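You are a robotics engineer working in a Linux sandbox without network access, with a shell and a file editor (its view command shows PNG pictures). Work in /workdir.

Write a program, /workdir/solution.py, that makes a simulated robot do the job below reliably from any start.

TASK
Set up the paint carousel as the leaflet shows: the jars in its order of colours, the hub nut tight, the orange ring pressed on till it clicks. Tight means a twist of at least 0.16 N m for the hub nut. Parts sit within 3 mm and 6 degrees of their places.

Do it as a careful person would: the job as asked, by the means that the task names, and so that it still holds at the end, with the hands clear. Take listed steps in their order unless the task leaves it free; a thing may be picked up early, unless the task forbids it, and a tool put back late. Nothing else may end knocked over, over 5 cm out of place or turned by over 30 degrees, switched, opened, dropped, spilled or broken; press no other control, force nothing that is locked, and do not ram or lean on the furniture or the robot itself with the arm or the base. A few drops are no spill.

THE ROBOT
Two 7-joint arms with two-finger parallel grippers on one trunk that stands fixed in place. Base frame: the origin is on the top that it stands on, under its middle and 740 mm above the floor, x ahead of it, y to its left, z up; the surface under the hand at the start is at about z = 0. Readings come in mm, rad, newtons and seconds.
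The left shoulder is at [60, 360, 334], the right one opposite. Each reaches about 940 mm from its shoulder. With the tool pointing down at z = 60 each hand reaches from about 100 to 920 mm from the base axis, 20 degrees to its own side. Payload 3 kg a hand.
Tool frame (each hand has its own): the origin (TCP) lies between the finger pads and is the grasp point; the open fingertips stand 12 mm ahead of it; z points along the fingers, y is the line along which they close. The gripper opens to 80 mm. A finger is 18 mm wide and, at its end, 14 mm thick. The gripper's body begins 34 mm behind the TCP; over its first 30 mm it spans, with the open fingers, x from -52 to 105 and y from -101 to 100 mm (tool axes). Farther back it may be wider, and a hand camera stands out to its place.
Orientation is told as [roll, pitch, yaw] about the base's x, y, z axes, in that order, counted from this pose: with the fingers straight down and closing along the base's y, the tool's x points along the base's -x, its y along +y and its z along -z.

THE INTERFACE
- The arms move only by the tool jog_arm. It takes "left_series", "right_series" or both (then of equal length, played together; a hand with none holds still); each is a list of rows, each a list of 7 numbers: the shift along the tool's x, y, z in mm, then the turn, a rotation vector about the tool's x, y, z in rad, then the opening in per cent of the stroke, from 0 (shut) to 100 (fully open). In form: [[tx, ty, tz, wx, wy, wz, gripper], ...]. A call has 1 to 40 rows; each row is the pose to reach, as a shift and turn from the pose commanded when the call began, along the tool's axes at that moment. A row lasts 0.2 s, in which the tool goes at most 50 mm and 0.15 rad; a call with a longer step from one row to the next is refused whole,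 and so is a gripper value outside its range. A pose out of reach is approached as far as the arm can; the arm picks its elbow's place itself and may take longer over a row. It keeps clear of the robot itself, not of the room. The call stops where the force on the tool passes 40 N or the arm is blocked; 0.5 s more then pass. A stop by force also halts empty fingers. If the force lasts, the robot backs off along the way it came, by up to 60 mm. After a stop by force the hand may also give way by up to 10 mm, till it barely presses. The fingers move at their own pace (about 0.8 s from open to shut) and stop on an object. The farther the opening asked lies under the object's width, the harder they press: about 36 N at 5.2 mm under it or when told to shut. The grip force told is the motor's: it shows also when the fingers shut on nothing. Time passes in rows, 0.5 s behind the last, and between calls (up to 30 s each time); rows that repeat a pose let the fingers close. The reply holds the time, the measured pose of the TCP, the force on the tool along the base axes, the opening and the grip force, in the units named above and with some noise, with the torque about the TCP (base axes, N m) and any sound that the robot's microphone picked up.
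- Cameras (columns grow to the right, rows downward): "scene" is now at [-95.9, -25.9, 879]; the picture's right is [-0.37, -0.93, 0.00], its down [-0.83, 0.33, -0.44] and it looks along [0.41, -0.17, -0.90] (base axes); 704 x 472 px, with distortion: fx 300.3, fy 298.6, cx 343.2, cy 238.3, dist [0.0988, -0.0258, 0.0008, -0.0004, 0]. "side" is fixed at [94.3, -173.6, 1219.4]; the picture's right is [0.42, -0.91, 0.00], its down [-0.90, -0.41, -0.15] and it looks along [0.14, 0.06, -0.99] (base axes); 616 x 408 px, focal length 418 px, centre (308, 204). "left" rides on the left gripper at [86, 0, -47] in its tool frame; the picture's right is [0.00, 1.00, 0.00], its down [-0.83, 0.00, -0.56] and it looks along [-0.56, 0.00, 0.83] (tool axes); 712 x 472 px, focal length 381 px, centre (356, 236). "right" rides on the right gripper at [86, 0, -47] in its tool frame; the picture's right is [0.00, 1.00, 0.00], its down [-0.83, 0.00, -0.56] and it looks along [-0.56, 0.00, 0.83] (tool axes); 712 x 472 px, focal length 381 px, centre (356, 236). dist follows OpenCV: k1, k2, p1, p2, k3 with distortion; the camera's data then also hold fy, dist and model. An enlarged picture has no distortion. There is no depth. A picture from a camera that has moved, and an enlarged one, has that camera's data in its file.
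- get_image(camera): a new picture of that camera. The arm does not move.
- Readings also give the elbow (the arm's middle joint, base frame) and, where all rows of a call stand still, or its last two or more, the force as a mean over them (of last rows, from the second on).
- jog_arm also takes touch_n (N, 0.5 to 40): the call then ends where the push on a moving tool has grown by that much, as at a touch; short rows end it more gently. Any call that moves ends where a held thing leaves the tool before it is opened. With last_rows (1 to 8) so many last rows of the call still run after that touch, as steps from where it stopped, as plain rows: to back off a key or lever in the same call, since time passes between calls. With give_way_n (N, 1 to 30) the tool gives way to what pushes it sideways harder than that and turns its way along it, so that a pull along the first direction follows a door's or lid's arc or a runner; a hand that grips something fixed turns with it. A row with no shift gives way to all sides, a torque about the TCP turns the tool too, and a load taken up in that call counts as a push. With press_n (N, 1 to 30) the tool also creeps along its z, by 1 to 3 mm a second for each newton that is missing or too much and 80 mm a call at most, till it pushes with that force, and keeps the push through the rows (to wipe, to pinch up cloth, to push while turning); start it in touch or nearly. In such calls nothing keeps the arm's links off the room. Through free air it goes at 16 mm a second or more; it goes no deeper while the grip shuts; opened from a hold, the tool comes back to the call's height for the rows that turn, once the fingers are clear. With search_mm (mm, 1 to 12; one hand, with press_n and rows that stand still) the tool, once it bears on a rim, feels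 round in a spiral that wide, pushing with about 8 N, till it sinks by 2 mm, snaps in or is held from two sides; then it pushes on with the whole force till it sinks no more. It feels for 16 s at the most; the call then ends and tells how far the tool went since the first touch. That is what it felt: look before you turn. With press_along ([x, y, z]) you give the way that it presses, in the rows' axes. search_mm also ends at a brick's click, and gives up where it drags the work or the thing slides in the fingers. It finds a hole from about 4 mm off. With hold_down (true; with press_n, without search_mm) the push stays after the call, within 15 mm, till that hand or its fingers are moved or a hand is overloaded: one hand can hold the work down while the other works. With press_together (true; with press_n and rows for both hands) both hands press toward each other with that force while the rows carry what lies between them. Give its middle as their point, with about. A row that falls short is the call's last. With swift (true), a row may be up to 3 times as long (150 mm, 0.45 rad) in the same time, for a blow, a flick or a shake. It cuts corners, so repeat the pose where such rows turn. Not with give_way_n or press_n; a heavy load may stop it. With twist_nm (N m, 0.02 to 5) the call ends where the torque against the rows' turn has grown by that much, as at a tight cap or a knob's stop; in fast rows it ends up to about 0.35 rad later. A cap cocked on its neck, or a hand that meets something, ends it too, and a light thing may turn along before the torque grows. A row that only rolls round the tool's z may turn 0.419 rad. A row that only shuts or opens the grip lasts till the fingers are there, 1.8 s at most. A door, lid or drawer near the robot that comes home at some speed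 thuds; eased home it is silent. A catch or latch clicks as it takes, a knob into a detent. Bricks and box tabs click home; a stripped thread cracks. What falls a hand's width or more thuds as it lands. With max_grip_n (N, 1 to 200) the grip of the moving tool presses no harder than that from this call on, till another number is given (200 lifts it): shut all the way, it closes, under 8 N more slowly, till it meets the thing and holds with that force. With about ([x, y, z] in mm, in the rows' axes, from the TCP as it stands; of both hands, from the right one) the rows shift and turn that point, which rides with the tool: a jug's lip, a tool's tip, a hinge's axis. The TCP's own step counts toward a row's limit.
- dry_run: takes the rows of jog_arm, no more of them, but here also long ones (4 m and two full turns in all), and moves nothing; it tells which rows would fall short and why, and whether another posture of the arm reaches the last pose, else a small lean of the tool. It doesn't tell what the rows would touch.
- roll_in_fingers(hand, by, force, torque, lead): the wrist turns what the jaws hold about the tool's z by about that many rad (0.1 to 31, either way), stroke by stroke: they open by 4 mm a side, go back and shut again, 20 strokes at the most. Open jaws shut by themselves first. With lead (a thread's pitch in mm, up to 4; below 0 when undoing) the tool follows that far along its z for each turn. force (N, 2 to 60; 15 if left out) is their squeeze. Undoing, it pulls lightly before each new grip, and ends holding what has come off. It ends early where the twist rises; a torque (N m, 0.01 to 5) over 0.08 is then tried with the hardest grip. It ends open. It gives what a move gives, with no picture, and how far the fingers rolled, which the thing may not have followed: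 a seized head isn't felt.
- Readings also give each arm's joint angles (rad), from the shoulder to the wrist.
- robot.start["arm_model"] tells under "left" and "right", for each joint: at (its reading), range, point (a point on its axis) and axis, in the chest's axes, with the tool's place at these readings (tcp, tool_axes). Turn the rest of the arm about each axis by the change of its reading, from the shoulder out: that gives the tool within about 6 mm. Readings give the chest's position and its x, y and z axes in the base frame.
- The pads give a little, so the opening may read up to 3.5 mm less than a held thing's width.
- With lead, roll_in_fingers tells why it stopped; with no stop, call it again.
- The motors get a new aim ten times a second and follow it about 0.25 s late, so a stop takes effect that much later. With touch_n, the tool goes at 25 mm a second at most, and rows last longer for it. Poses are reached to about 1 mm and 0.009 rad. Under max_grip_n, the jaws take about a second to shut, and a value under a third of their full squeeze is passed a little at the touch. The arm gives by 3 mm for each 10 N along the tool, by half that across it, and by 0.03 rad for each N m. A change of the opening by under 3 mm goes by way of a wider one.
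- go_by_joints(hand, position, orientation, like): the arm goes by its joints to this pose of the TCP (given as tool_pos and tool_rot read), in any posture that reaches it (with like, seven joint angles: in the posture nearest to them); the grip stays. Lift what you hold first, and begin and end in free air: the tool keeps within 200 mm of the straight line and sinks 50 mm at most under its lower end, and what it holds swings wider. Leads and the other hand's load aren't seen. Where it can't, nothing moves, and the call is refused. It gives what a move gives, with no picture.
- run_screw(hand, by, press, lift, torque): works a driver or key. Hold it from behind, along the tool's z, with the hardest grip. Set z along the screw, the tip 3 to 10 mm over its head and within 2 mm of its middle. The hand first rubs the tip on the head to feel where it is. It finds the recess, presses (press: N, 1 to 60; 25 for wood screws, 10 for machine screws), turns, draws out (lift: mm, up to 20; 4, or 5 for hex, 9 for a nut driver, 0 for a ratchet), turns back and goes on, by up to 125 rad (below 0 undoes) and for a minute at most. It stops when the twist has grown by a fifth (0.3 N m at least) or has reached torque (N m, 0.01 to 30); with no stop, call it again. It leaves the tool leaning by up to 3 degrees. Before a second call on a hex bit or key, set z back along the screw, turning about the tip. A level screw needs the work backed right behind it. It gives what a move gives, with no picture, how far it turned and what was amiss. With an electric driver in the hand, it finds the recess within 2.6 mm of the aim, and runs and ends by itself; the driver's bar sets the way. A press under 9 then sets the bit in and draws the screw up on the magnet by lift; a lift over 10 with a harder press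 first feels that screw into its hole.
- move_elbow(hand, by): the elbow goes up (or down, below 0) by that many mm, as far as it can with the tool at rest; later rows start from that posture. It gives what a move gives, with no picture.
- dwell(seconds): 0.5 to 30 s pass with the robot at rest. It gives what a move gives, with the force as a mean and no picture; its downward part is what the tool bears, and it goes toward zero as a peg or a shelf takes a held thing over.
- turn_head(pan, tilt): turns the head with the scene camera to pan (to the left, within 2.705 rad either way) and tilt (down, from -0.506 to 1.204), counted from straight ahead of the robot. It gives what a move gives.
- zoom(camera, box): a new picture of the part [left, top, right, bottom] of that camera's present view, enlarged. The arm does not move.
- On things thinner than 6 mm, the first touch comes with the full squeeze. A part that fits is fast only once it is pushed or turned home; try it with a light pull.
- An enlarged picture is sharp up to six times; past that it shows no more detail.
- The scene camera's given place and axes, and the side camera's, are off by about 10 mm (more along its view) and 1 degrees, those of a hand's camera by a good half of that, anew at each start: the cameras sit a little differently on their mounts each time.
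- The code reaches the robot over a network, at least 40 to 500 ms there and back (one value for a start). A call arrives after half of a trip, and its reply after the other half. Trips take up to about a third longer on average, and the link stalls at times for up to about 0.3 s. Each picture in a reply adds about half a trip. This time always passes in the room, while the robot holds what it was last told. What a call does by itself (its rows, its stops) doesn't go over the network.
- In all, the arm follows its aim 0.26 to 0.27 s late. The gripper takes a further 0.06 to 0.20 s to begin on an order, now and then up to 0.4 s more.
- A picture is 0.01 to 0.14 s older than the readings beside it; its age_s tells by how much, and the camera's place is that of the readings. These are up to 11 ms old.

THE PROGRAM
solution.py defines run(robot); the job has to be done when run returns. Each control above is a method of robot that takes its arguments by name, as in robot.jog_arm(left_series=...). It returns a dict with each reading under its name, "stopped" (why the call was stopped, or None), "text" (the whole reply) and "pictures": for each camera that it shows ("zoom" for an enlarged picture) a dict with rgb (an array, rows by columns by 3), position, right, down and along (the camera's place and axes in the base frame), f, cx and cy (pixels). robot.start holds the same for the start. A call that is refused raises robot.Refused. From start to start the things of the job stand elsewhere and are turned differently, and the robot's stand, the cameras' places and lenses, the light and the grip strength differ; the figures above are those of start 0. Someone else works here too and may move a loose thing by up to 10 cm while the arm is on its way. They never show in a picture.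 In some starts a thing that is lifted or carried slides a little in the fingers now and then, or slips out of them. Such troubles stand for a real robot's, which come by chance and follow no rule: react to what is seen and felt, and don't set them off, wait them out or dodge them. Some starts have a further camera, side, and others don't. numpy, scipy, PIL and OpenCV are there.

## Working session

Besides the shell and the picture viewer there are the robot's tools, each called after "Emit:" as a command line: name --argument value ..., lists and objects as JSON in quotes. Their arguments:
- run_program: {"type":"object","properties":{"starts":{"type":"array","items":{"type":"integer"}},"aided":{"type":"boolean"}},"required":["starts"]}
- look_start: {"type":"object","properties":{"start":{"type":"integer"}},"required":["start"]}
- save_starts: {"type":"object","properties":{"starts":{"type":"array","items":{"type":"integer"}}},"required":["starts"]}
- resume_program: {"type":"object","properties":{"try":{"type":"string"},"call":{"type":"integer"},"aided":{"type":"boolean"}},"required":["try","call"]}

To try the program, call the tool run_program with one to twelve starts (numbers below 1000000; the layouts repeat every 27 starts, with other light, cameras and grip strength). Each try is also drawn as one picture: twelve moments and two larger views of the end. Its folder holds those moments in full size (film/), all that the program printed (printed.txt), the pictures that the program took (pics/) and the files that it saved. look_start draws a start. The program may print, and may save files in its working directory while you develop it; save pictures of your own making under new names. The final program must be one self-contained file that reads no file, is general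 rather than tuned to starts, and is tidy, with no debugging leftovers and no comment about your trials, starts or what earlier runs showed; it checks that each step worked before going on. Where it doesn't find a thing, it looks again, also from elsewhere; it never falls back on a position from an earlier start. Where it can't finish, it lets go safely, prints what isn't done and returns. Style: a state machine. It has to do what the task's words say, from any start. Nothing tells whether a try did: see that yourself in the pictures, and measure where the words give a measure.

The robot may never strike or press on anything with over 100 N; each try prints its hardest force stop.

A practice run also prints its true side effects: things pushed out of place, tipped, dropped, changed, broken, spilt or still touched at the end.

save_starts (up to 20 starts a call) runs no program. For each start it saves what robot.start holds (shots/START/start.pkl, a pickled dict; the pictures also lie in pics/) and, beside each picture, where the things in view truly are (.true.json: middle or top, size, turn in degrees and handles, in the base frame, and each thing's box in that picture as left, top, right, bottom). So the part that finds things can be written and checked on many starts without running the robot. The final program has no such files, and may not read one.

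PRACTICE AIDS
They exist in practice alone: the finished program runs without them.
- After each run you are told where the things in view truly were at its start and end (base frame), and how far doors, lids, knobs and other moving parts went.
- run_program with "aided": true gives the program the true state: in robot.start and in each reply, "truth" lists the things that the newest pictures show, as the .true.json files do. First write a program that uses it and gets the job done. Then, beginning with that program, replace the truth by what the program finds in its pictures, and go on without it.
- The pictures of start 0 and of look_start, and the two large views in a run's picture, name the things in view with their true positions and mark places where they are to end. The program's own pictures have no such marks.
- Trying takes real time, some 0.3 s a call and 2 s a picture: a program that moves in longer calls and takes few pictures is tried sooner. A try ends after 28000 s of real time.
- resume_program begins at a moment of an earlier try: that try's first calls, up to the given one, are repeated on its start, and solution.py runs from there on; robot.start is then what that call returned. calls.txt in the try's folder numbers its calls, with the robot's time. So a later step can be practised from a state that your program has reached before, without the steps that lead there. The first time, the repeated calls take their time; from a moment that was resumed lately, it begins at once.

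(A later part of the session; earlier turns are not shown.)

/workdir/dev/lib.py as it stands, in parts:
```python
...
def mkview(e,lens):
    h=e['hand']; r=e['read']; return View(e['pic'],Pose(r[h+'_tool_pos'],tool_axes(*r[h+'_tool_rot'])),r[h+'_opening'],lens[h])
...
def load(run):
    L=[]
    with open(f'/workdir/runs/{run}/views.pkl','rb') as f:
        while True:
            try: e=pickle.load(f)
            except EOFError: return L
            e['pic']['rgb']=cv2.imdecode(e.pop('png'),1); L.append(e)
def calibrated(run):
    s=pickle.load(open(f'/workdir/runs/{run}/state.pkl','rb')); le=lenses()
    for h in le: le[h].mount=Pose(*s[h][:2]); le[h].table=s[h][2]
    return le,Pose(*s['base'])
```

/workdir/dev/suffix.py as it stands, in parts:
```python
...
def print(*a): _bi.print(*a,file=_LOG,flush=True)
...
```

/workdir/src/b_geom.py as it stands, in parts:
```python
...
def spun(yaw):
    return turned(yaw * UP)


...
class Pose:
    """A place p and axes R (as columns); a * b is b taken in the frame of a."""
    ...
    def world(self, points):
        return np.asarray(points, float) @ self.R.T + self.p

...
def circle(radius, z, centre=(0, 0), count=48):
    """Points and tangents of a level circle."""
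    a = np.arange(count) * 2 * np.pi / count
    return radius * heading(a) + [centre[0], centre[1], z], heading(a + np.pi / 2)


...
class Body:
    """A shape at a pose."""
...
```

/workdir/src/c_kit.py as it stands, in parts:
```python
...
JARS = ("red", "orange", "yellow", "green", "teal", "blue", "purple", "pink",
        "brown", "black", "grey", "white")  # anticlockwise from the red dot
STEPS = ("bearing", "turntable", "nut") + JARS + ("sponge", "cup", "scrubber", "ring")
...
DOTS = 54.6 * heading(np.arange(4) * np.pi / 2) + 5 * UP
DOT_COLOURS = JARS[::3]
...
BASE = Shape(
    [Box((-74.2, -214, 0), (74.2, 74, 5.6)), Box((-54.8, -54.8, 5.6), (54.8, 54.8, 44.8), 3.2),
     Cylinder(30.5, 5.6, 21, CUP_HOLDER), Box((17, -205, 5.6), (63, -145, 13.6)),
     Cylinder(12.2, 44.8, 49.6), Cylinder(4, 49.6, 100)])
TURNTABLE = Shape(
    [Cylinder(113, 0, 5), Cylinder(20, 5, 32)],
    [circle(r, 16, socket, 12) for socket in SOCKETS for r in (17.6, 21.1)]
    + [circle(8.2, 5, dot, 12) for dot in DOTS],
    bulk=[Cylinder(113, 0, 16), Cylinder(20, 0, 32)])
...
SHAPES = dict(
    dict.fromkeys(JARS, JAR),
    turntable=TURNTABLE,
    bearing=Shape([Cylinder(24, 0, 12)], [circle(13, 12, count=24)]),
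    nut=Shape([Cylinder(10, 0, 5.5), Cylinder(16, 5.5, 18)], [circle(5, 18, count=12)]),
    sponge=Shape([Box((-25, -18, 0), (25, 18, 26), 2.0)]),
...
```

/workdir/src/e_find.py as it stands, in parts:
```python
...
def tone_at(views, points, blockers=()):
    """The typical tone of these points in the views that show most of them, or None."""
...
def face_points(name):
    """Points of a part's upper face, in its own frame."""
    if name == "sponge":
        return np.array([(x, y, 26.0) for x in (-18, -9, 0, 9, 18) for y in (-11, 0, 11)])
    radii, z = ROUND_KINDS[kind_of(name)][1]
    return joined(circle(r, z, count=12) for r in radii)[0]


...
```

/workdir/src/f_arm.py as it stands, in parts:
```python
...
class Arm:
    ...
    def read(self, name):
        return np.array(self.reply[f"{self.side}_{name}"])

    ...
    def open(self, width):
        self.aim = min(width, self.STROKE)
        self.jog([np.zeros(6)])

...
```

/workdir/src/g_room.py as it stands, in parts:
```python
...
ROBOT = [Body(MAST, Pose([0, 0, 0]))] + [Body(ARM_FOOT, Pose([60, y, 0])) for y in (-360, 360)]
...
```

Emit:
run_program --starts '[27,28,29,30,31,32,33,34,35,36,37,38]' --aided true

```text
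start 27: the program ran to its end; ended at 64 s after 35 calls; force stops 0; side effects: none; picture: runs/026_start27/film.png
truly, at the start (base frame, mm): thrust bearing middle [94.0, -160.0, 6.0], turned 36.0 degrees; turntable middle [321.0, -549.0, 16.0], turned 112.0 degrees; red paint jar middle [86.0, 46.0, 21.0], turned 6.0 degrees; orange paint jar middle [241.0, 78.0, 21.0], turned -119.0 degrees; yellow paint jar middle [392.0, 331.0, 21.0], turned 142.0 degrees; green paint jar middle [301.0, 149.0, 21.0], turned 138.0 degrees; teal paint jar middle [438.0, 85.0, 21.0], turned 11.0 degrees; blue paint jar middle [361.0, 38.0, 21.0], turned -153.0 degrees; purple paint jar middle [325.0, -32.0, 21.0], turned -44.0 degrees; pink paint jar middle [482.0, -85.0, 21.0], turned -102.0 degrees; brown paint jar middle [170.0, 20.0, 21.0], turned 125.0 degrees; black paint jar middle [202.0, 152.0, 21.0], turned 160.0 degrees; grey paint jar middle [387.0, 245.0, 21.0], turned 169.0 degrees; white paint jar middle [216.0, -163.0, 21.0], turned 16.0 degrees; rinse cup middle [512.0, 5.0, 28.0], turned -110.0 degrees; brush scrubber middle [419.0, -37.0, 24.0], turned 84.0 degrees
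truly, at the end (base frame, mm): thrust bearing middle [94.0, -160.0, 6.0], turned 36.0 degrees; turntable middle [321.0, -549.0, 16.0], turned 112.0 degrees; red paint jar middle [86.0, 46.0, 21.0], turned 6.0 degrees; orange paint jar middle [241.0, 78.0, 21.0], turned -119.0 degrees; yellow paint jar middle [392.0, 331.0, 21.0], turned 142.0 degrees; green paint jar middle [301.0, 149.0, 21.0], turned 138.0 degrees; teal paint jar middle [438.0, 85.0, 21.0], turned 11.0 degrees; blue paint jar middle [361.0, 38.0, 21.0], turned -153.0 degrees; purple paint jar middle [325.0, -32.0, 21.0], turned -44.0 degrees; pink paint jar middle [482.0, -85.0, 21.0], turned -102.0 degrees; brown paint jar middle [170.0, 20.0, 21.0], turned 125.0 degrees; black paint jar middle [202.0, 152.0, 21.0], turned 160.0 degrees; grey paint jar middle [387.0, 245.0, 21.0], turned 169.0 degrees; white paint jar middle [216.0, -163.0, 21.0], turned 16.0 degrees; rinse cup middle [512.0, 5.0, 28.0], turned -110.0 degrees; brush scrubber middle [419.0, -37.0, 24.0], turned 84.0 degrees

start 28: the program ran to its end; ended at 68 s after 35 calls; force stops 0; side effects: none; picture: runs/026_start28/film.png
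truly, at the start (base frame, mm): thrust bearing middle [430.0, 76.0, 6.0], turned -38.0 degrees; turntable middle [286.0, -558.0, 16.0], turned 167.0 degrees; red paint jar middle [334.0, 183.0, 21.0], turned -21.0 degrees; orange paint jar middle [357.0, 92.0, 21.0], turned -25.0 degrees; yellow paint jar middle [550.0, -75.0, 21.0], turned 179.0 degrees; green paint jar middle [442.0, 153.0, 21.0], turned 31.0 degrees; teal paint jar middle [250.0, 119.0, 21.0], turned -156.0 degrees; blue paint jar middle [391.0, 5.0, 21.0], turned 88.0 degrees; purple paint jar middle [449.0, 253.0, 21.0], turned 166.0 degrees; pink paint jar middle [162.0, 85.0, 21.0], turned 121.0 degrees; brown paint jar middle [512.0, 248.0, 21.0], turned 15.0 degrees; black paint jar middle [252.0, -47.0, 21.0], turned -14.0 degrees; grey paint jar middle [100.0, 183.0, 21.0], turned -79.0 degrees; white paint jar middle [264.0, 20.0, 21.0], turned -155.0 degrees; rinse cup middle [149.0, 261.0, 28.0], turned -122.0 degrees; brush scrubber middle [273.0, 272.0, 24.0], turned 107.0 degrees
truly, at the end (base frame, mm): thrust bearing middle [430.0, 76.0, 6.0], turned -38.0 degrees; turntable middle [286.0, -558.0, 16.0], turned 167.0 degrees; red paint jar middle [334.0, 183.0, 21.0], turned -21.0 degrees; orange paint jar middle [357.0, 92.0, 21.0], turned -25.0 degrees; yellow paint jar middle [550.0, -75.0, 21.0], turned 179.0 degrees; green paint jar middle [442.0, 153.0, 21.0], turned 31.0 degrees; teal paint jar middle [250.0, 119.0, 21.0], turned -156.0 degrees; blue paint jar middle [391.0, 5.0, 21.0], turned 88.0 degrees; purple paint jar middle [449.0, 253.0, 21.0], turned 166.0 degrees; pink paint jar middle [162.0, 85.0, 21.0], turned 121.0 degrees; brown paint jar middle [512.0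, 248.0, 21.0], turned 15.0 degrees; black paint jar middle [252.0, -47.0, 21.0], turned -14.0 degrees; grey paint jar middle [100.0, 183.0, 21.0], turned -79.0 degrees; white paint jar middle [264.0, 20.0, 21.0], turned -155.0 degrees; rinse cup middle [149.0, 261.0, 28.0], turned -122.0 degrees; brush scrubber middle [273.0, 272.0, 24.0], turned 107.0 degrees

start 29: the program ran to its end; ended at 64 s after 36 calls; force stops 0; side effects: none; picture: runs/026_start29/film.png
truly, at the start (base frame, mm): thrust bearing middle [146.0, -18.0, 6.0], turned 55.0 degrees; turntable middle [325.0, -458.0, 16.0], turned -61.0 degrees; red paint jar middle [333.0, 315.0, 21.0], turned -146.0 degrees; orange paint jar middle [511.0, -171.0, 21.0], turned -133.0 degrees; yellow paint jar middle [195.0, -120.0, 21.0], turned -91.0 degrees; green paint jar middle [79.0, 97.0, 21.0], turned -69.0 degrees; teal paint jar middle [361.0, 393.0, 21.0], turned -74.0 degrees; blue paint jar middle [324.0, 165.0, 21.0], turned -126.0 degrees; purple paint jar middle [533.0, 433.0, 21.0], turned -165.0 degrees; pink paint jar middle [142.0, 266.0, 21.0], turned 104.0 degrees; brown paint jar middle [536.0, 165.0, 21.0], turned 162.0 degrees; black paint jar middle [444.0, 331.0, 21.0], turned 99.0 degrees; grey paint jar middle [148.0, 62.0, 21.0], turned -75.0 degrees; white paint jar middle [228.0, 242.0, 21.0], turned 25.0 degrees; rinse cup middle [542.0, 64.0, 28.0], turned 104.0 degrees; brush scrubber middle [393.0, 143.0, 24.0], turned 174.0 degrees
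truly, at the end (base frame, mm): thrust bearing middle [146.0, -18.0, 6.0], turned 55.0 degrees; turntable middle [325.0, -458.0, 16.0], turned -61.0 degrees; red paint jar middle [333.0, 315.0, 21.0], turned -146.0 degrees; orange paint jar middle [511.0, -171.0, 21.0], turned -133.0 degrees; yellow paint jar middle [195.0, -120.0, 21.0], turned -91.0 degrees; green paint jar middle [79.0, 97.0, 21.0], turned -69.0 degrees; teal paint jar middle [361.0, 393.0, 21.0], turned -74.0 degrees; blue paint jar middle [324.0, 165.0, 21.0], turned -126.0 degrees; purple paint jar middle [533.0, 433.0, 21.0], turned -165.0 degrees; pink paint jar middle [142.0, 266.0, 21.0], turned 104.0 degrees; brown paint jar middle [536.0, 165.0, 21.0], turned 162.0 degrees; black paint jar middle [444.0, 331.0, 21.0], turned 99.0 degrees; grey paint jar middle [148.0, 62.0, 21.0], turned -75.0 degrees; white paint jar middle [228.0, 242.0, 21.0], turned 25.0 degrees; rinse cup middle [542.0, 64.0, 28.0], turned 104.0 degrees; brush scrubber middle [393.0, 143.0, 24.0], turned 174.0 degrees

start 30: the program ran to its end; ended at 55 s after 35 calls; force stops 0; side effects: none; picture: runs/026_start30/film.png
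truly, at the start (base frame, mm): thrust bearing middle [145.0, -183.0, 6.0], turned -176.0 degrees; turntable middle [298.0, -465.0, 16.0], turned 29.0 degrees; red paint jar middle [180.0, 31.0, 21.0], turned -65.0 degrees; orange paint jar middle [563.0, 131.0, 21.0], turned 83.0 degrees; yellow paint jar middle [218.0, -234.0, 21.0], turned -95.0 degrees; green paint jar middle [425.0, 182.0, 21.0], turned -97.0 degrees; teal paint jar middle [273.0, 232.0, 21.0], turned -9.0 degrees; blue paint jar middle [491.0, -202.0, 21.0], turned 178.0 degrees; purple paint jar middle [487.0, 179.0, 21.0], turned -141.0 degrees; pink paint jar middle [110.0, 1.0, 21.0], turned -174.0 degrees; brown paint jar middle [374.0, 15.0, 21.0], turned -95.0 degrees; black paint jar middle [326.0, 170.0, 21.0], turned 58.0 degrees; grey paint jar middle [140.0, -63.0, 21.0], turned -146.0 degrees; white paint jar middle [340.0, 282.0, 21.0], turned -172.0 degrees; rinse cup middle [444.0, 95.0, 28.0], turned -104.0 degrees; brush scrubber middle [532.0, -62.0, 24.0], turned -159.0 degrees
truly, at the end (base frame, mm): thrust bearing middle [145.0, -183.0, 6.0], turned -176.0 degrees; turntable middle [298.0, -465.0, 16.0], turned 29.0 degrees; red paint jar middle [180.0, 31.0, 21.0], turned -65.0 degrees; orange paint jar middle [563.0, 131.0, 21.0], turned 83.0 degrees; yellow paint jar middle [218.0, -234.0, 21.0], turned -95.0 degrees; green paint jar middle [425.0, 182.0, 21.0], turned -97.0 degrees; teal paint jar middle [273.0, 232.0, 21.0], turned -9.0 degrees; blue paint jar middle [491.0, -202.0, 21.0], turned 178.0 degrees; purple paint jar middle [487.0, 179.0, 21.0], turned -141.0 degrees; pink paint jar middle [110.0, 1.0, 21.0], turned -174.0 degrees; brown paint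 jar middle [374.0, 15.0, 21.0], turned -95.0 degrees; black paint jar middle [326.0, 170.0, 21.0], turned 58.0 degrees; grey paint jar middle [140.0, -63.0, 21.0], turned -146.0 degrees; white paint jar middle [340.0, 282.0, 21.0], turned -172.0 degrees; rinse cup middle [444.0, 95.0, 28.0], turned -104.0 degrees; brush scrubber middle [532.0, -62.0, 24.0], turned -159.0 degrees

start 31: the program ran to its end; ended at 59 s after 36 calls; force stops 0; side effects: none; picture: runs/026_start31/film.png
truly, at the start (base frame, mm): thrust bearing middle [168.0, -116.0, 6.0], turned 1.0 degrees; turntable middle [381.0, -368.0, 16.0], turned -81.0 degrees; red paint jar middle [517.0, 146.0, 21.0], turned 47.0 degrees; orange paint jar middle [228.0, 114.0, 21.0], turned -108.0 degrees; yellow paint jar middle [65.0, 222.0, 21.0], turned -100.0 degrees; green paint jar middle [481.0, 411.0, 21.0], turned 31.0 degrees; teal paint jar middle [543.0, 577.0, 21.0], turned -158.0 degrees; blue paint jar middle [345.0, 465.0, 21.0], turned -17.0 degrees; purple paint jar middle [300.0, 281.0, 21.0], turned 169.0 degrees; pink paint jar middle [407.0, 409.0, 21.0], turned 170.0 degrees; brown paint jar middle [394.0, 232.0, 21.0], turned -27.0 degrees; black paint jar middle [338.0, 344.0, 21.0], turned 19.0 degrees; grey paint jar middle [568.0, 425.0, 21.0], turned 96.0 degrees; white paint jar middle [644.0, 186.0, 21.0], turned -169.0 degrees; rinse cup middle [492.0, -28.0, 28.0], turned -27.0 degrees; brush scrubber middle [236.0, 443.0, 24.0], turned -151.0 degrees
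truly, at the end (base frame, mm): thrust bearing middle [168.0, -116.0, 6.0], turned 1.0 degrees; turntable middle [381.0, -368.0, 16.0], turned -81.0 degrees; red paint jar middle [517.0, 146.0, 21.0], turned 47.0 degrees; orange paint jar middle [228.0, 114.0, 21.0], turned -108.0 degrees; yellow paint jar middle [65.0, 222.0, 21.0], turned -100.0 degrees; green paint jar middle [481.0, 411.0, 21.0], turned 31.0 degrees; teal paint jar middle [543.0, 577.0, 21.0], turned -158.0 degrees; blue paint jar middle [345.0, 465.0, 21.0], turned -17.0 degrees; purple paint jar middle [300.0, 281.0, 21.0], turned 169.0 degrees; pink paint jar middle [407.0, 409.0, 21.0], turned 170.0 degrees; brown paint jar middle [394.0, 232.0, 21.0], turned -27.0 degrees; black paint jar middle [338.0, 344.0, 21.0], turned 19.0 degrees; grey paint jar middle [568.0, 425.0, 21.0], turned 96.0 degrees; white paint jar middle [644.0, 186.0, 21.0], turned -169.0 degrees; rinse cup middle [492.0, -28.0, 28.0], turned -27.0 degrees; brush scrubber middle [236.0, 443.0, 24.0], turned -151.0 degrees

start 32: the program ran to its end; ended at 60 s after 35 calls; force stops 0; side effects: none; picture: runs/026_start32/film.png
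truly, at the start (base frame, mm): thrust bearing middle [497.0, -296.0, 6.0], turned 179.0 degrees; turntable middle [314.0, -516.0, 16.0], turned 103.0 degrees; red paint jar middle [100.0, 102.0, 21.0], turned 145.0 degrees; orange paint jar middle [393.0, 132.0, 21.0], turned -151.0 degrees; yellow paint jar middle [247.0, -72.0, 21.0], turned -100.0 degrees; green paint jar middle [524.0, -25.0, 21.0], turned 169.0 degrees; teal paint jar middle [256.0, 98.0, 21.0], turned 34.0 degrees; blue paint jar middle [586.0, 182.0, 21.0], turned 36.0 degrees; purple paint jar middle [344.0, 234.0, 21.0], turned 14.0 degrees; pink paint jar middle [270.0, 335.0, 21.0], turned -162.0 degrees; brown paint jar middle [484.0, 244.0, 21.0], turned -110.0 degrees; black paint jar middle [516.0, 178.0, 21.0], turned 109.0 degrees; grey paint jar middle [496.0, -118.0, 21.0], turned 57.0 degrees; white paint jar middle [175.0, 2.0, 21.0], turned 47.0 degrees; rinse cup middle [397.0, 19.0, 28.0], turned -22.0 degrees; brush scrubber middle [200.0, 174.0, 24.0], turned -22.0 degrees
truly, at the end (base frame, mm): thrust bearing middle [497.0, -296.0, 6.0], turned 179.0 degrees; turntable middle [314.0, -516.0, 16.0], turned 103.0 degrees; red paint jar middle [100.0, 102.0, 21.0], turned 145.0 degrees; orange paint jar middle [393.0, 132.0, 21.0], turned -151.0 degrees; yellow paint jar middle [247.0, -72.0, 21.0], turned -100.0 degrees; green paint jar middle [524.0, -25.0, 21.0], turned 169.0 degrees; teal paint jar middle [256.0, 98.0, 21.0], turned 34.0 degrees; blue paint jar middle [586.0, 182.0, 21.0], turned 36.0 degrees; purple paint jar middle [344.0, 234.0, 21.0], turned 14.0 degrees; pink paint jar middle [270.0, 335.0, 21.0], turned -162.0 degrees; brown paint jar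 middle [484.0, 244.0, 21.0], turned -110.0 degrees; black paint jar middle [516.0, 178.0, 21.0], turned 109.0 degrees; grey paint jar middle [496.0, -118.0, 21.0], turned 57.0 degrees; white paint jar middle [175.0, 2.0, 21.0], turned 47.0 degrees; rinse cup middle [397.0, 19.0, 28.0], turned -22.0 degrees; brush scrubber middle [200.0, 174.0, 24.0], turned -22.0 degrees

start 33: the program ran to its end; ended at 57 s after 36 calls; force stops 0; side effects: none; picture: runs/026_start33/film.png
truly, at the start (base frame, mm): thrust bearing middle [270.0, -246.0, 6.0], turned 52.0 degrees; turntable middle [317.0, -495.0, 16.0], turned -25.0 degrees; red paint jar middle [407.0, 303.0, 21.0], turned 59.0 degrees; orange paint jar middle [255.0, -96.0, 21.0], turned -11.0 degrees; yellow paint jar middle [244.0, 290.0, 21.0], turned -171.0 degrees; green paint jar middle [287.0, 187.0, 21.0], turned 154.0 degrees; teal paint jar middle [172.0, 225.0, 21.0], turned -63.0 degrees; blue paint jar middle [232.0, 45.0, 21.0], turned 20.0 degrees; purple paint jar middle [304.0, 112.0, 21.0], turned 68.0 degrees; pink paint jar middle [497.0, -216.0, 21.0], turned -121.0 degrees; brown paint jar middle [572.0, 115.0, 21.0], turned -124.0 degrees; black paint jar middle [455.0, 129.0, 21.0], turned 102.0 degrees; grey paint jar middle [527.0, 313.0, 21.0], turned 68.0 degrees; white paint jar middle [117.0, 110.0, 21.0], turned 87.0 degrees; rinse cup middle [334.0, 21.0, 28.0], turned 91.0 degrees; brush scrubber middle [336.0, 368.0, 24.0], turned 57.0 degrees
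truly, at the end (base frame, mm): thrust bearing middle [270.0, -246.0, 6.0], turned 52.0 degrees; turntable middle [317.0, -495.0, 16.0], turned -25.0 degrees; red paint jar middle [407.0, 303.0, 21.0], turned 59.0 degrees; orange paint jar middle [255.0, -96.0, 21.0], turned -11.0 degrees; yellow paint jar middle [244.0, 290.0, 21.0], turned -171.0 degrees; green paint jar middle [287.0, 187.0, 21.0], turned 154.0 degrees; teal paint jar middle [172.0, 225.0, 21.0], turned -63.0 degrees; blue paint jar middle [232.0, 45.0, 21.0], turned 20.0 degrees; purple paint jar middle [304.0, 112.0, 21.0], turned 68.0 degrees; pink paint jar middle [497.0, -216.0, 21.0], turned -121.0 degrees; brown paint jar middle [572.0, 115.0, 21.0], turned -124.0 degrees; black paint jar middle [455.0, 129.0, 21.0], turned 102.0 degrees; grey paint jar middle [527.0, 313.0, 21.0], turned 68.0 degrees; white paint jar middle [117.0, 110.0, 21.0], turned 87.0 degrees; rinse cup middle [334.0, 21.0, 28.0], turned 91.0 degrees; brush scrubber middle [336.0, 368.0, 24.0], turned 57.0 degrees

start 34: the program ran to its end; ended at 58 s after 35 calls; force stops 0; side effects: none; picture: runs/026_start34/film.png
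truly, at the start (base frame, mm): thrust bearing middle [512.0, -139.0, 6.0], turned 137.0 degrees; turntable middle [297.0, -441.0, 16.0], turned -157.0 degrees; red paint jar middle [551.0, 371.0, 21.0], turned 1.0 degrees; orange paint jar middle [408.0, 16.0, 21.0], turned -98.0 degrees; yellow paint jar middle [118.0, 221.0, 21.0], turned -95.0 degrees; green paint jar middle [529.0, 27.0, 21.0], turned 24.0 degrees; teal paint jar middle [244.0, 333.0, 21.0], turned 111.0 degrees; blue paint jar middle [194.0, 120.0, 21.0], turned 9.0 degrees; purple paint jar middle [109.0, -140.0, 21.0], turned 13.0 degrees; pink paint jar middle [407.0, 210.0, 21.0], turned 33.0 degrees; brown paint jar middle [589.0, 79.0, 21.0], turned 10.0 degrees; black paint jar middle [518.0, 255.0, 21.0], turned 169.0 degrees; grey paint jar middle [334.0, 140.0, 21.0], turned 68.0 degrees; white paint jar middle [509.0, -318.0, 21.0], turned -16.0 degrees; rinse cup middle [478.0, 101.0, 28.0], turned 11.0 degrees; brush scrubber middle [576.0, 205.0, 24.0], turned 0.0 degrees
truly, at the end (base frame, mm): thrust bearing middle [512.0, -139.0, 6.0], turned 137.0 degrees; turntable middle [297.0, -441.0, 16.0], turned -157.0 degrees; red paint jar middle [551.0, 371.0, 21.0], turned 1.0 degrees; orange paint jar middle [408.0, 16.0, 21.0], turned -98.0 degrees; yellow paint jar middle [118.0, 221.0, 21.0], turned -95.0 degrees; green paint jar middle [529.0, 27.0, 21.0], turned 24.0 degrees; teal paint jar middle [244.0, 333.0, 21.0], turned 111.0 degrees; blue paint jar middle [194.0, 120.0, 21.0], turned 9.0 degrees; purple paint jar middle [109.0, -140.0, 21.0], turned 13.0 degrees; pink paint jar middle [407.0, 210.0, 21.0], turned 33.0 degrees; brown paint jar middle [589.0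, 79.0, 21.0], turned 10.0 degrees; black paint jar middle [518.0, 255.0, 21.0], turned 169.0 degrees; grey paint jar middle [334.0, 140.0, 21.0], turned 68.0 degrees; white paint jar middle [509.0, -318.0, 21.0], turned -16.0 degrees; rinse cup middle [478.0, 101.0, 28.0], turned 11.0 degrees; brush scrubber middle [576.0, 205.0, 24.0], turned 0.0 degrees

start 35: the program ran to its end; ended at 66 s after 36 calls; force stops 0; side effects: none; picture: runs/026_start35/film.png
truly, at the start (base frame, mm): thrust bearing middle [41.0, -98.0, 6.0], turned 2.0 degrees; turntable middle [283.0, -536.0, 16.0], turned -76.0 degrees; red paint jar middle [427.0, -139.0, 21.0], turned 129.0 degrees; orange paint jar middle [249.0, 298.0, 21.0], turned -59.0 degrees; yellow paint jar middle [35.0, 223.0, 21.0], turned 145.0 degrees; green paint jar middle [455.0, 143.0, 21.0], turned -25.0 degrees; teal paint jar middle [288.0, 47.0, 21.0], turned -116.0 degrees; blue paint jar middle [433.0, -43.0, 21.0], turned -81.0 degrees; purple paint jar middle [31.0, 87.0, 21.0], turned -169.0 degrees; pink paint jar middle [405.0, 74.0, 21.0], turned 20.0 degrees; brown paint jar middle [259.0, 195.0, 21.0], turned 9.0 degrees; black paint jar middle [149.0, 67.0, 21.0], turned 153.0 degrees; grey paint jar middle [369.0, 185.0, 21.0], turned -62.0 degrees; white paint jar middle [219.0, -2.0, 21.0], turned -68.0 degrees; rinse cup middle [134.0, -154.0, 28.0], turned -114.0 degrees; brush scrubber middle [482.0, 321.0, 24.0], turned -159.0 degrees
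truly, at the end (base frame, mm): thrust bearing middle [41.0, -98.0, 6.0], turned 2.0 degrees; turntable middle [283.0, -536.0, 16.0], turned -76.0 degrees; red paint jar middle [427.0, -139.0, 21.0], turned 129.0 degrees; orange paint jar middle [249.0, 298.0, 21.0], turned -59.0 degrees; yellow paint jar middle [35.0, 223.0, 21.0], turned 145.0 degrees; green paint jar middle [455.0, 143.0, 21.0], turned -25.0 degrees; teal paint jar middle [288.0, 47.0, 21.0], turned -116.0 degrees; blue paint jar middle [433.0, -43.0, 21.0], turned -81.0 degrees; purple paint jar middle [31.0, 87.0, 21.0], turned -169.0 degrees; pink paint jar middle [405.0, 74.0, 21.0], turned 20.0 degrees; brown paint jar middle [259.0, 195.0, 21.0], turned 9.0 degrees; black paint jar middle [149.0, 67.0, 21.0], turned 153.0 degrees; grey paint jar middle [369.0, 185.0, 21.0], turned -62.0 degrees; white paint jar middle [219.0, -2.0, 21.0], turned -68.0 degrees; rinse cup middle [134.0, -154.0, 28.0], turned -114.0 degrees; brush scrubber middle [482.0, 321.0, 24.0], turned -159.0 degrees

start 36: the program ran to its end; ended at 62 s after 35 calls; force stops 0; side effects: none; picture: runs/026_start36/film.png
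truly, at the start (base frame, mm): thrust bearing middle [496.0, -192.0, 6.0], turned -23.0 degrees; turntable middle [368.0, -505.0, 16.0], turned -159.0 degrees; red paint jar middle [84.0, 208.0, 21.0], turned 163.0 degrees; orange paint jar middle [285.0, 154.0, 21.0], turned 133.0 degrees; yellow paint jar middle [289.0, 74.0, 21.0], turned 111.0 degrees; green paint jar middle [252.0, 302.0, 21.0], turned 21.0 degrees; teal paint jar middle [355.0, 216.0, 21.0], turned -161.0 degrees; blue paint jar middle [363.0, 60.0, 21.0], turned -51.0 degrees; purple paint jar middle [181.0, 81.0, 21.0], turned -64.0 degrees; pink paint jar middle [543.0, 244.0, 21.0], turned 41.0 degrees; brown paint jar middle [357.0, 294.0, 21.0], turned 113.0 degrees; black paint jar middle [476.0, 306.0, 21.0], turned -91.0 degrees; grey paint jar middle [448.0, 52.0, 21.0], turned 151.0 degrees; white paint jar middle [568.0, 72.0, 21.0], turned 101.0 degrees; rinse cup middle [534.0, 372.0, 28.0], turned -9.0 degrees; brush scrubber middle [182.0, 167.0, 24.0], turned 16.0 degrees
truly, at the end (base frame, mm): thrust bearing middle [496.0, -192.0, 6.0], turned -23.0 degrees; turntable middle [368.0, -505.0, 16.0], turned -159.0 degrees; red paint jar middle [84.0, 208.0, 21.0], turned 163.0 degrees; orange paint jar middle [285.0, 154.0, 21.0], turned 133.0 degrees; yellow paint jar middle [289.0, 74.0, 21.0], turned 111.0 degrees; green paint jar middle [252.0, 302.0, 21.0], turned 21.0 degrees; teal paint jar middle [355.0, 216.0, 21.0], turned -161.0 degrees; blue paint jar middle [363.0, 60.0, 21.0], turned -51.0 degrees; purple paint jar middle [181.0, 81.0, 21.0], turned -64.0 degrees; pink paint jar middle [543.0, 244.0, 21.0], turned 41.0 degrees; brown paint jar middle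 [357.0, 294.0, 21.0], turned 113.0 degrees; black paint jar middle [476.0, 306.0, 21.0], turned -91.0 degrees; grey paint jar middle [448.0, 52.0, 21.0], turned 151.0 degrees; white paint jar middle [568.0, 72.0, 21.0], turned 101.0 degrees; rinse cup middle [534.0, 372.0, 28.0], turned -9.0 degrees; brush scrubber middle [182.0, 167.0, 24.0], turned 16.0 degrees

start 37: the program ran to its end; ended at 56 s after 36 calls; force stops 0; side effects: none; picture: runs/026_start37/film.png
truly, at the start (base frame, mm): thrust bearing middle [171.0, -214.0, 6.0], turned -98.0 degrees; turntable middle [336.0, -563.0, 16.0], turned 117.0 degrees; red paint jar middle [62.0, 233.0, 21.0], turned 91.0 degrees; orange paint jar middle [172.0, -143.0, 21.0], turned -145.0 degrees; yellow paint jar middle [421.0, -233.0, 21.0], turned 80.0 degrees; green paint jar middle [319.0, -5.0, 21.0], turned -179.0 degrees; teal paint jar middle [112.0, -133.0, 21.0], turned -5.0 degrees; blue paint jar middle [528.0, -26.0, 21.0], turned -50.0 degrees; purple paint jar middle [261.0, 202.0, 21.0], turned -165.0 degrees; pink paint jar middle [57.0, -75.0, 21.0], turned 3.0 degrees; brown paint jar middle [485.0, 202.0, 21.0], turned 173.0 degrees; black paint jar middle [186.0, 117.0, 21.0], turned 36.0 degrees; grey paint jar middle [489.0, 311.0, 21.0], turned -146.0 degrees; white paint jar middle [171.0, -53.0, 21.0], turned 127.0 degrees; rinse cup middle [373.0, 160.0, 28.0], turned 95.0 degrees; brush scrubber middle [438.0, -129.0, 24.0], turned -151.0 degrees
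truly, at the end (base frame, mm): thrust bearing middle [171.0, -214.0, 6.0], turned -98.0 degrees; turntable middle [336.0, -563.0, 16.0], turned 117.0 degrees; red paint jar middle [62.0, 233.0, 21.0], turned 91.0 degrees; orange paint jar middle [172.0, -143.0, 21.0], turned -145.0 degrees; yellow paint jar middle [421.0, -233.0, 21.0], turned 80.0 degrees; green paint jar middle [319.0, -5.0, 21.0], turned -179.0 degrees; teal paint jar middle [112.0, -133.0, 21.0], turned -5.0 degrees; blue paint jar middle [528.0, -26.0, 21.0], turned -50.0 degrees; purple paint jar middle [261.0, 202.0, 21.0], turned -165.0 degrees; pink paint jar middle [57.0, -75.0, 21.0], turned 3.0 degrees; brown paint jar middle [485.0, 202.0, 21.0], turned 173.0 degrees; black paint jar middle [186.0, 117.0, 21.0], turned 36.0 degrees; grey paint jar middle [489.0, 311.0, 21.0], turned -146.0 degrees; white paint jar middle [171.0, -53.0, 21.0], turned 127.0 degrees; rinse cup middle [373.0, 160.0, 28.0], turned 95.0 degrees; brush scrubber middle [438.0, -129.0, 24.0], turned -151.0 degrees

start 38: the program ran to its end; ended at 58 s after 36 calls; force stops 0; side effects: none; picture: runs/026_start38/film.png
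truly, at the start (base frame, mm): thrust bearing middle [199.0, -20.0, 6.0], turned 51.0 degrees; turntable middle [341.0, -262.0, 16.0], turned 140.0 degrees; red paint jar middle [284.0, 318.0, 21.0], turned 10.0 degrees; orange paint jar middle [595.0, 356.0, 21.0], turned 145.0 degrees; yellow paint jar middle [207.0, 134.0, 21.0], turned -86.0 degrees; green paint jar middle [460.0, 384.0, 21.0], turned -62.0 degrees; blue paint jar middle [489.0, 240.0, 21.0], turned 1.0 degrees; purple paint jar middle [417.0, 662.0, 21.0], turned -78.0 degrees; pink paint jar middle [529.0, 309.0, 21.0], turned 74.0 degrees; brown paint jar middle [389.0, 355.0, 21.0], turned -65.0 degrees; black paint jar middle [252.0, 530.0, 21.0], turned -166.0 degrees; grey paint jar middle [195.0, 259.0, 21.0], turned -123.0 degrees; white paint jar middle [578.0, 661.0, 21.0], turned 49.0 degrees; rinse cup middle [477.0, 9.0, 28.0], turned -61.0 degrees; brush scrubber middle [343.0, 534.0, 24.0], turned -80.0 degrees; blotting block middle [280.0, 449.0, 13.0], turned 8.0 degrees
truly, at the end (base frame, mm): thrust bearing middle [199.0, -20.0, 6.0], turned 51.0 degrees; turntable middle [341.0, -262.0, 16.0], turned 140.0 degrees; red paint jar middle [284.0, 318.0, 21.0], turned 10.0 degrees; orange paint jar middle [595.0, 356.0, 21.0], turned 145.0 degrees; yellow paint jar middle [207.0, 134.0, 21.0], turned -86.0 degrees; green paint jar middle [460.0, 384.0, 21.0], turned -62.0 degrees; blue paint jar middle [489.0, 240.0, 21.0], turned 1.0 degrees; purple paint jar middle [417.0, 662.0, 21.0], turned -78.0 degrees; pink paint jar middle [529.0, 309.0, 21.0], turned 74.0 degrees; brown paint jar middle [389.0, 355.0, 21.0], turned -65.0 degrees; black paint jar middle [252.0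, 530.0, 21.0], turned -166.0 degrees; grey paint jar middle [195.0, 259.0, 21.0], turned -123.0 degrees; white paint jar middle [578.0, 661.0, 21.0], turned 49.0 degrees; rinse cup middle [477.0, 9.0, 28.0], turned -61.0 degrees; brush scrubber middle [343.0, 534.0, 24.0], turned -80.0 degrees; blotting block middle [280.0, 449.0, 13.0], turned 8.0 degrees
```

```bash
cd /workdir && for s in 27 28 29 30 31 32 33 34 35 36 37 38; do echo "$s: $(grep -h '^right\|^left' runs/026_start$s/log.txt | sed 's/np.float64//g' | awk '{printf "%s | ", $0}' | sed -E 's/([0-9]\.[0-9]{3})[0-9]+/\1/g; s/  +/ /g' | cut -c1-220) $(grep -c 'REFUSED\|dry ' runs/026_start$s/log.txt)"; done; grep -h 'REFUSED\|dry ' runs/026_start*/log.txt | grep -v END | cut -c1-200 | sort | uniq -c | sort -rn | head -8; grep "go_" runs/026_start27/log.txt | cut -c1-140 | tail -n 8
```

```text
27: right 3 [ 320.11 -159.95 0. ] 0.000 ((0.711), 1969) [-3.79 1.33 -7.54] [-0.01 0. -0.01] | left 3 [ 320.06 -160.02 0. ] 0.003 ((0.728), 1469) [ 4.22 0.16 16.66] [ 0. 0. -0.] |  1
28: right 3 [ 370.07 -110.12 0. ] 0.000 ((0.757), 2084) [-2.88 -0.98 0.48] [-0. 0. 0.] | left 3 [ 369.88 -110.4 0. ] 0.000 ((0.737), 1551) [-7.96 6.93 2.07] [-0.01 -0. 0.01] |  1
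29: right 3 [370.56 -10.03 0. ] -0.000 ((0.746), 2068) [-4.23 7.18 3.55] [0. 0.02 0.01] | left 3 [370.33 -10.35 0. ] -0.001 ((0.774), 1757) [ 5.3 -1.25 0.13] [0. 0. 0.01] |  1
30: right 3 [ 369.75 -110.13 0. ] -7.891e-05 ((0.776), 2118) [ 4.76 1.71 -11.88] [ 0.01 -0. 0. ] | left 3 [ 369.69 -109.86 0. ] 0.000 ((0.701), 1513) [-3.61 -0.46 2.93] [0. 0.01 0.01] |  1
31: right 3 [369.88 89.91 0. ] 0.001 ((0.722), 1865) [2. 5.09 8.35] [-0. -0. -0.01] | left 3 [369.82 89.64 0. ] -0.000 ((0.768), 1873) [4.62 2.17 4.38] [-0.01 -0.01 -0. ] |  1
32: right 3 [ 370.15 -110.46 0. ] 0.000 ((0.789), 2096) [ 3.53 3.92 -2.29] [ 0.01 0. -0.01] | left 3 [ 369.94 -110.84 0. ] 0.002 ((0.663), 1530) [-2.24 -1.79 9.23] [ 0.01 -0.01 -0. ] |  1
33: right 3 [ 369.61 -109.95 0. ] -0.000 ((0.789), 2101) [ 0.54 1.6 -5.64] [-0. 0.01 -0.01] | left 3 [ 369.74 -110.07 0. ] -0.001 ((0.744), 1548) [ 0.98 -2.2 -6.41] [-0. 0. -0.] |  1
34: right 3 [ 369.88 -109.63 0. ] -0.000 ((0.784), 2061) [ 3.7 7.26 -1.69] [-0. -0.02 0.01] | left 3 [ 369.28 -109.84 0. ] -0.001 ((0.706), 1559) [-2.68 -1.13 7.29] [-0. -0. -0.] |  1
35: right 3 [ 319.79 -160.33 0. ] -0.000 ((0.754), 1980) [-1.52 -1.01 3.51] [ 0. -0.01 -0.01] | left 3 [ 319.42 -160.43 0. ] 0.001 ((0.758), 1493) [-0.22 6.33 2.96] [-0.01 -0.01 0.01] |  1
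36: right 3 [370.2 -59.74 0. ] 0.000 ((0.770), 2081) [ 1.77 -1.54 -4.85] [-0. -0.01 0.01] | left 3 [370.01 -60.25 0. ] 0.000 ((0.743), 1575) [ 6.02 1.91 11.82] [-0. -0.01 0. ] |  1
37: right 3 [ 319.67 -159.95 0. ] -0.000 ((0.755), 1960) [ -5.39 4.53 -11.99] [ 0.01 -0. 0. ] | left 3 [ 319.83 -159.87 0. ] 0.002 ((0.646), 1566) [-5.61 -1.96 -6.73] [-0. 0.02 0. ] |  1
38: right 3 [370.09 190.07 0. ] -0.000 ((0.705), 1836) [-1.06 -6.18 -0.99] [ 0.01 -0.01 0.01] | left 3 [370.07 189.83 0. ] 0.000 ((0.734), 2097) [-1.39 0.81 3.28] [-0.01 -0. -0.01] |  1
    15 27.1 go_ r 0  [465.1, -250.2, 406.2] [0.003, 0.352, 0.0] F [0.7, -0.3, 0.1] Mz -0.05 o 80.1 q3 -0.143
    18 36.7 go_ r 0  [365.1, -188.6, 220.4] [-0.002, 0.25, -0.893] F [-0.6, 0.2, 0.3] Mz -0.01 o 80.1 q3 -0.161
    21 40.8 go_ r 0  [365.5, -188.5, 184.8] [-0.002, 0.252, 0.711] F [0.2, -0.2, -0.5] Mz 0.0 o 80.1 q3 0.093
    24 44.9 go_ r 0  [365.5, -188.9, 220.3] [0.0, 0.249, 2.309] F [-0.6, -1.6, 0.1] Mz -0.01 o 80.1 q3 0.257
    26 50.2 go_ r 0  [300.4, -779.9, 409.7] [0.004, 0.002, -1.047] F [0.0, 0.4, 0.2] Mz -0.01 o 80.1 q3 -0.049
    28 55.0 go_ l 0  [319.9, -214.3, 220.0] [0.0, 0.252, 0.253] F [0.1, 0.0, 0.2] Mz -0.01 o 79.9 q3 0.164
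    31 59.1 go_ l 0  [320.0, -214.7, 184.5] [-0.002, 0.248, -1.348] F [0.2, -0.5, 0.2] Mz 0.02 o 79.9 q3 -0.14
    34 63.2 go_ l 0  [320.0, -214.2, 220.2] [0.0, 0.248, -2.946] F [-0.3, -0.6, -0.1] Mz 0.05 o 79.9 q3 -0.152
```

```bash
cd /workdir && cat > /tmp/t4.py <<'E'
exec(open('/workdir/dev/lib.py').read())
from collections import defaultdict
NM={'thrust bearing':'bearing','rinse cup':'cup','brush scrubber':'scrubber','blotting block':'sponge','hub nut':'nut','splash ring':'ring','turntable':'turntable'}|{c+' paint jar':c for c in JARS}
D=defaultdict(list); TR={}
for s in range(27,39):
    run=f'026_start{s}'; L=load(run); le,base=calibrated(run)
    V=[mkview(e,le) for e in L]; T={NM[t['name']]:t for e in L for t in e['truth']}
    P={n:Pose([*t['centre'][:2],0],spun(np.radians(t['yaw']-(90 if n=='turntable' else 0)))) for n,t in T.items()}
    TR[s]={n:(p.p,p.yaw) for n,p in P.items()}
    print(s,[n for n in STEPS if n not in T],end='; ')
    for n,p in P.items():
        B=ROBOT+[Body(BASE,base)]+[Body(SHAPES[m],q) for m,q in P.items() if m!=n]
        for i,v in enumerate(V):
            if n=='turntable':
                for k,c in enumerate(DOT_COLOURS):
                    t=tone_at([v],p.world(circle(4,5,DOTS[k],8)[0]),B+[Body(TURNTABLE,p)])
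                    if t is not None: D['dot '+c].append([s,i,*t])
                t=tone_at([v],p.world(circle(38,5,count=24)[0]),B)
            else: t=tone_at([v],p.world(face_points(n)),B)
            if t is not None: D[n].append([s,i,*t])
print()
for n in sorted(D):
    a=np.array(D[n])[:,2:]; print('%-10s'%n,'%3d'%len(a),np.median(a,0),np.percentile(a,3,0),np.percentile(a,97,0))
pickle.dump((dict(D),TR),open('/tmp/tones.pkl','wb'))
E
python3 /tmp/t4.py
```

```text
27 ['nut', 'sponge', 'ring']; 28 ['nut', 'sponge', 'ring']; 29 ['nut', 'sponge', 'ring']; 30 ['nut', 'sponge', 'ring']; 31 ['nut', 'sponge', 'ring']; 32 ['nut', 'sponge', 'ring']; 33 ['nut', 'sponge', 'ring']; 34 ['nut', 'sponge', 'ring']; 35 ['nut', 'sponge', 'ring']; 36 ['nut', 'sponge', 'ring']; 37 ['nut', 'sponge', 'ring']; 38 ['nut', 'ring']; 
bearing     59 [-0.16 -0.1   0.22] [-0.54 -0.21  0.16] [ 0.65 -0.05  0.3 ]
black       30 [-1.06 -0.11  0.25] [-1.29 -0.13  0.23] [-0.66 -0.09  0.27]
blue        53 [-0.71 -0.52  0.86] [-0.89 -0.59  0.71] [-0.43 -0.34  0.9 ]
brown       28 [-0.77  0.23 -0.08] [-0.95  0.13 -0.15] [-0.5   0.26  0.08]
cup         44 [-0.9  -0.85  0.32] [-1.18 -1.05  0.29] [-0.68 -0.58  0.34]
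dot black   34 [-1.06 -0.1   0.21] [-1.45 -0.11  0.19] [-0.4  -0.08  0.23]
dot green   30 [-0.46 -0.61 -0.25] [-0.68 -0.7  -0.34] [-0.15 -0.27  0.06]
dot purple  29 [-0.91  0.21  0.81] [-1.24  0.08  0.61] [-0.51  0.28  0.89]
dot red     33 [-1.1   0.88  0.17] [-1.49 -0.1   0.12] [-0.46  1.05  0.21]
green       37 [-0.31 -0.73 -0.33] [-0.49 -0.79 -0.39] [-0.13 -0.56 -0.16]
grey        37 [-0.21 -0.12  0.25] [-0.47 -0.13  0.24] [-0.05 -0.11  0.26]
orange      52 [-0.4   0.54 -0.54] [-0.64  0.45 -0.84] [-0.2  0.6 -0.2]
pink        34 [-0.24  0.38  0.43] [-0.46  0.31  0.41] [-0.1   0.42  0.44]
purple      32 [-0.77  0.24  0.88] [-1.03  0.13  0.72] [-0.49  0.29  0.95]
red         38 [-1.09  1.03  0.17] [-1.35  0.69  0.11] [-0.66  1.17  0.23]
scrubber    44 [-1.16  0.25  1.01] [-1.36  0.15  0.88] [-0.89  0.3   1.08]
sponge       4 [ 0.1  -0.   -0.53] [-0.02 -0.01 -0.55] [ 0.18  0.   -0.52]
teal        27 [-0.24 -0.97  0.29] [-0.51 -1.16  0.28] [-0.09 -0.66  0.3 ]
turntable   32 [ 0.03 -0.11  0.2 ] [-0.19 -0.12  0.19] [ 0.15 -0.1   0.22]
white       39 [ 0.3  -0.11  0.22] [ 0.11 -0.12  0.2 ] [ 0.45 -0.1   0.23]
yellow      51 [ 0.15  0.04 -0.82] [-0.06  0.02 -1.23] [ 0.23  0.07 -0.44]
```

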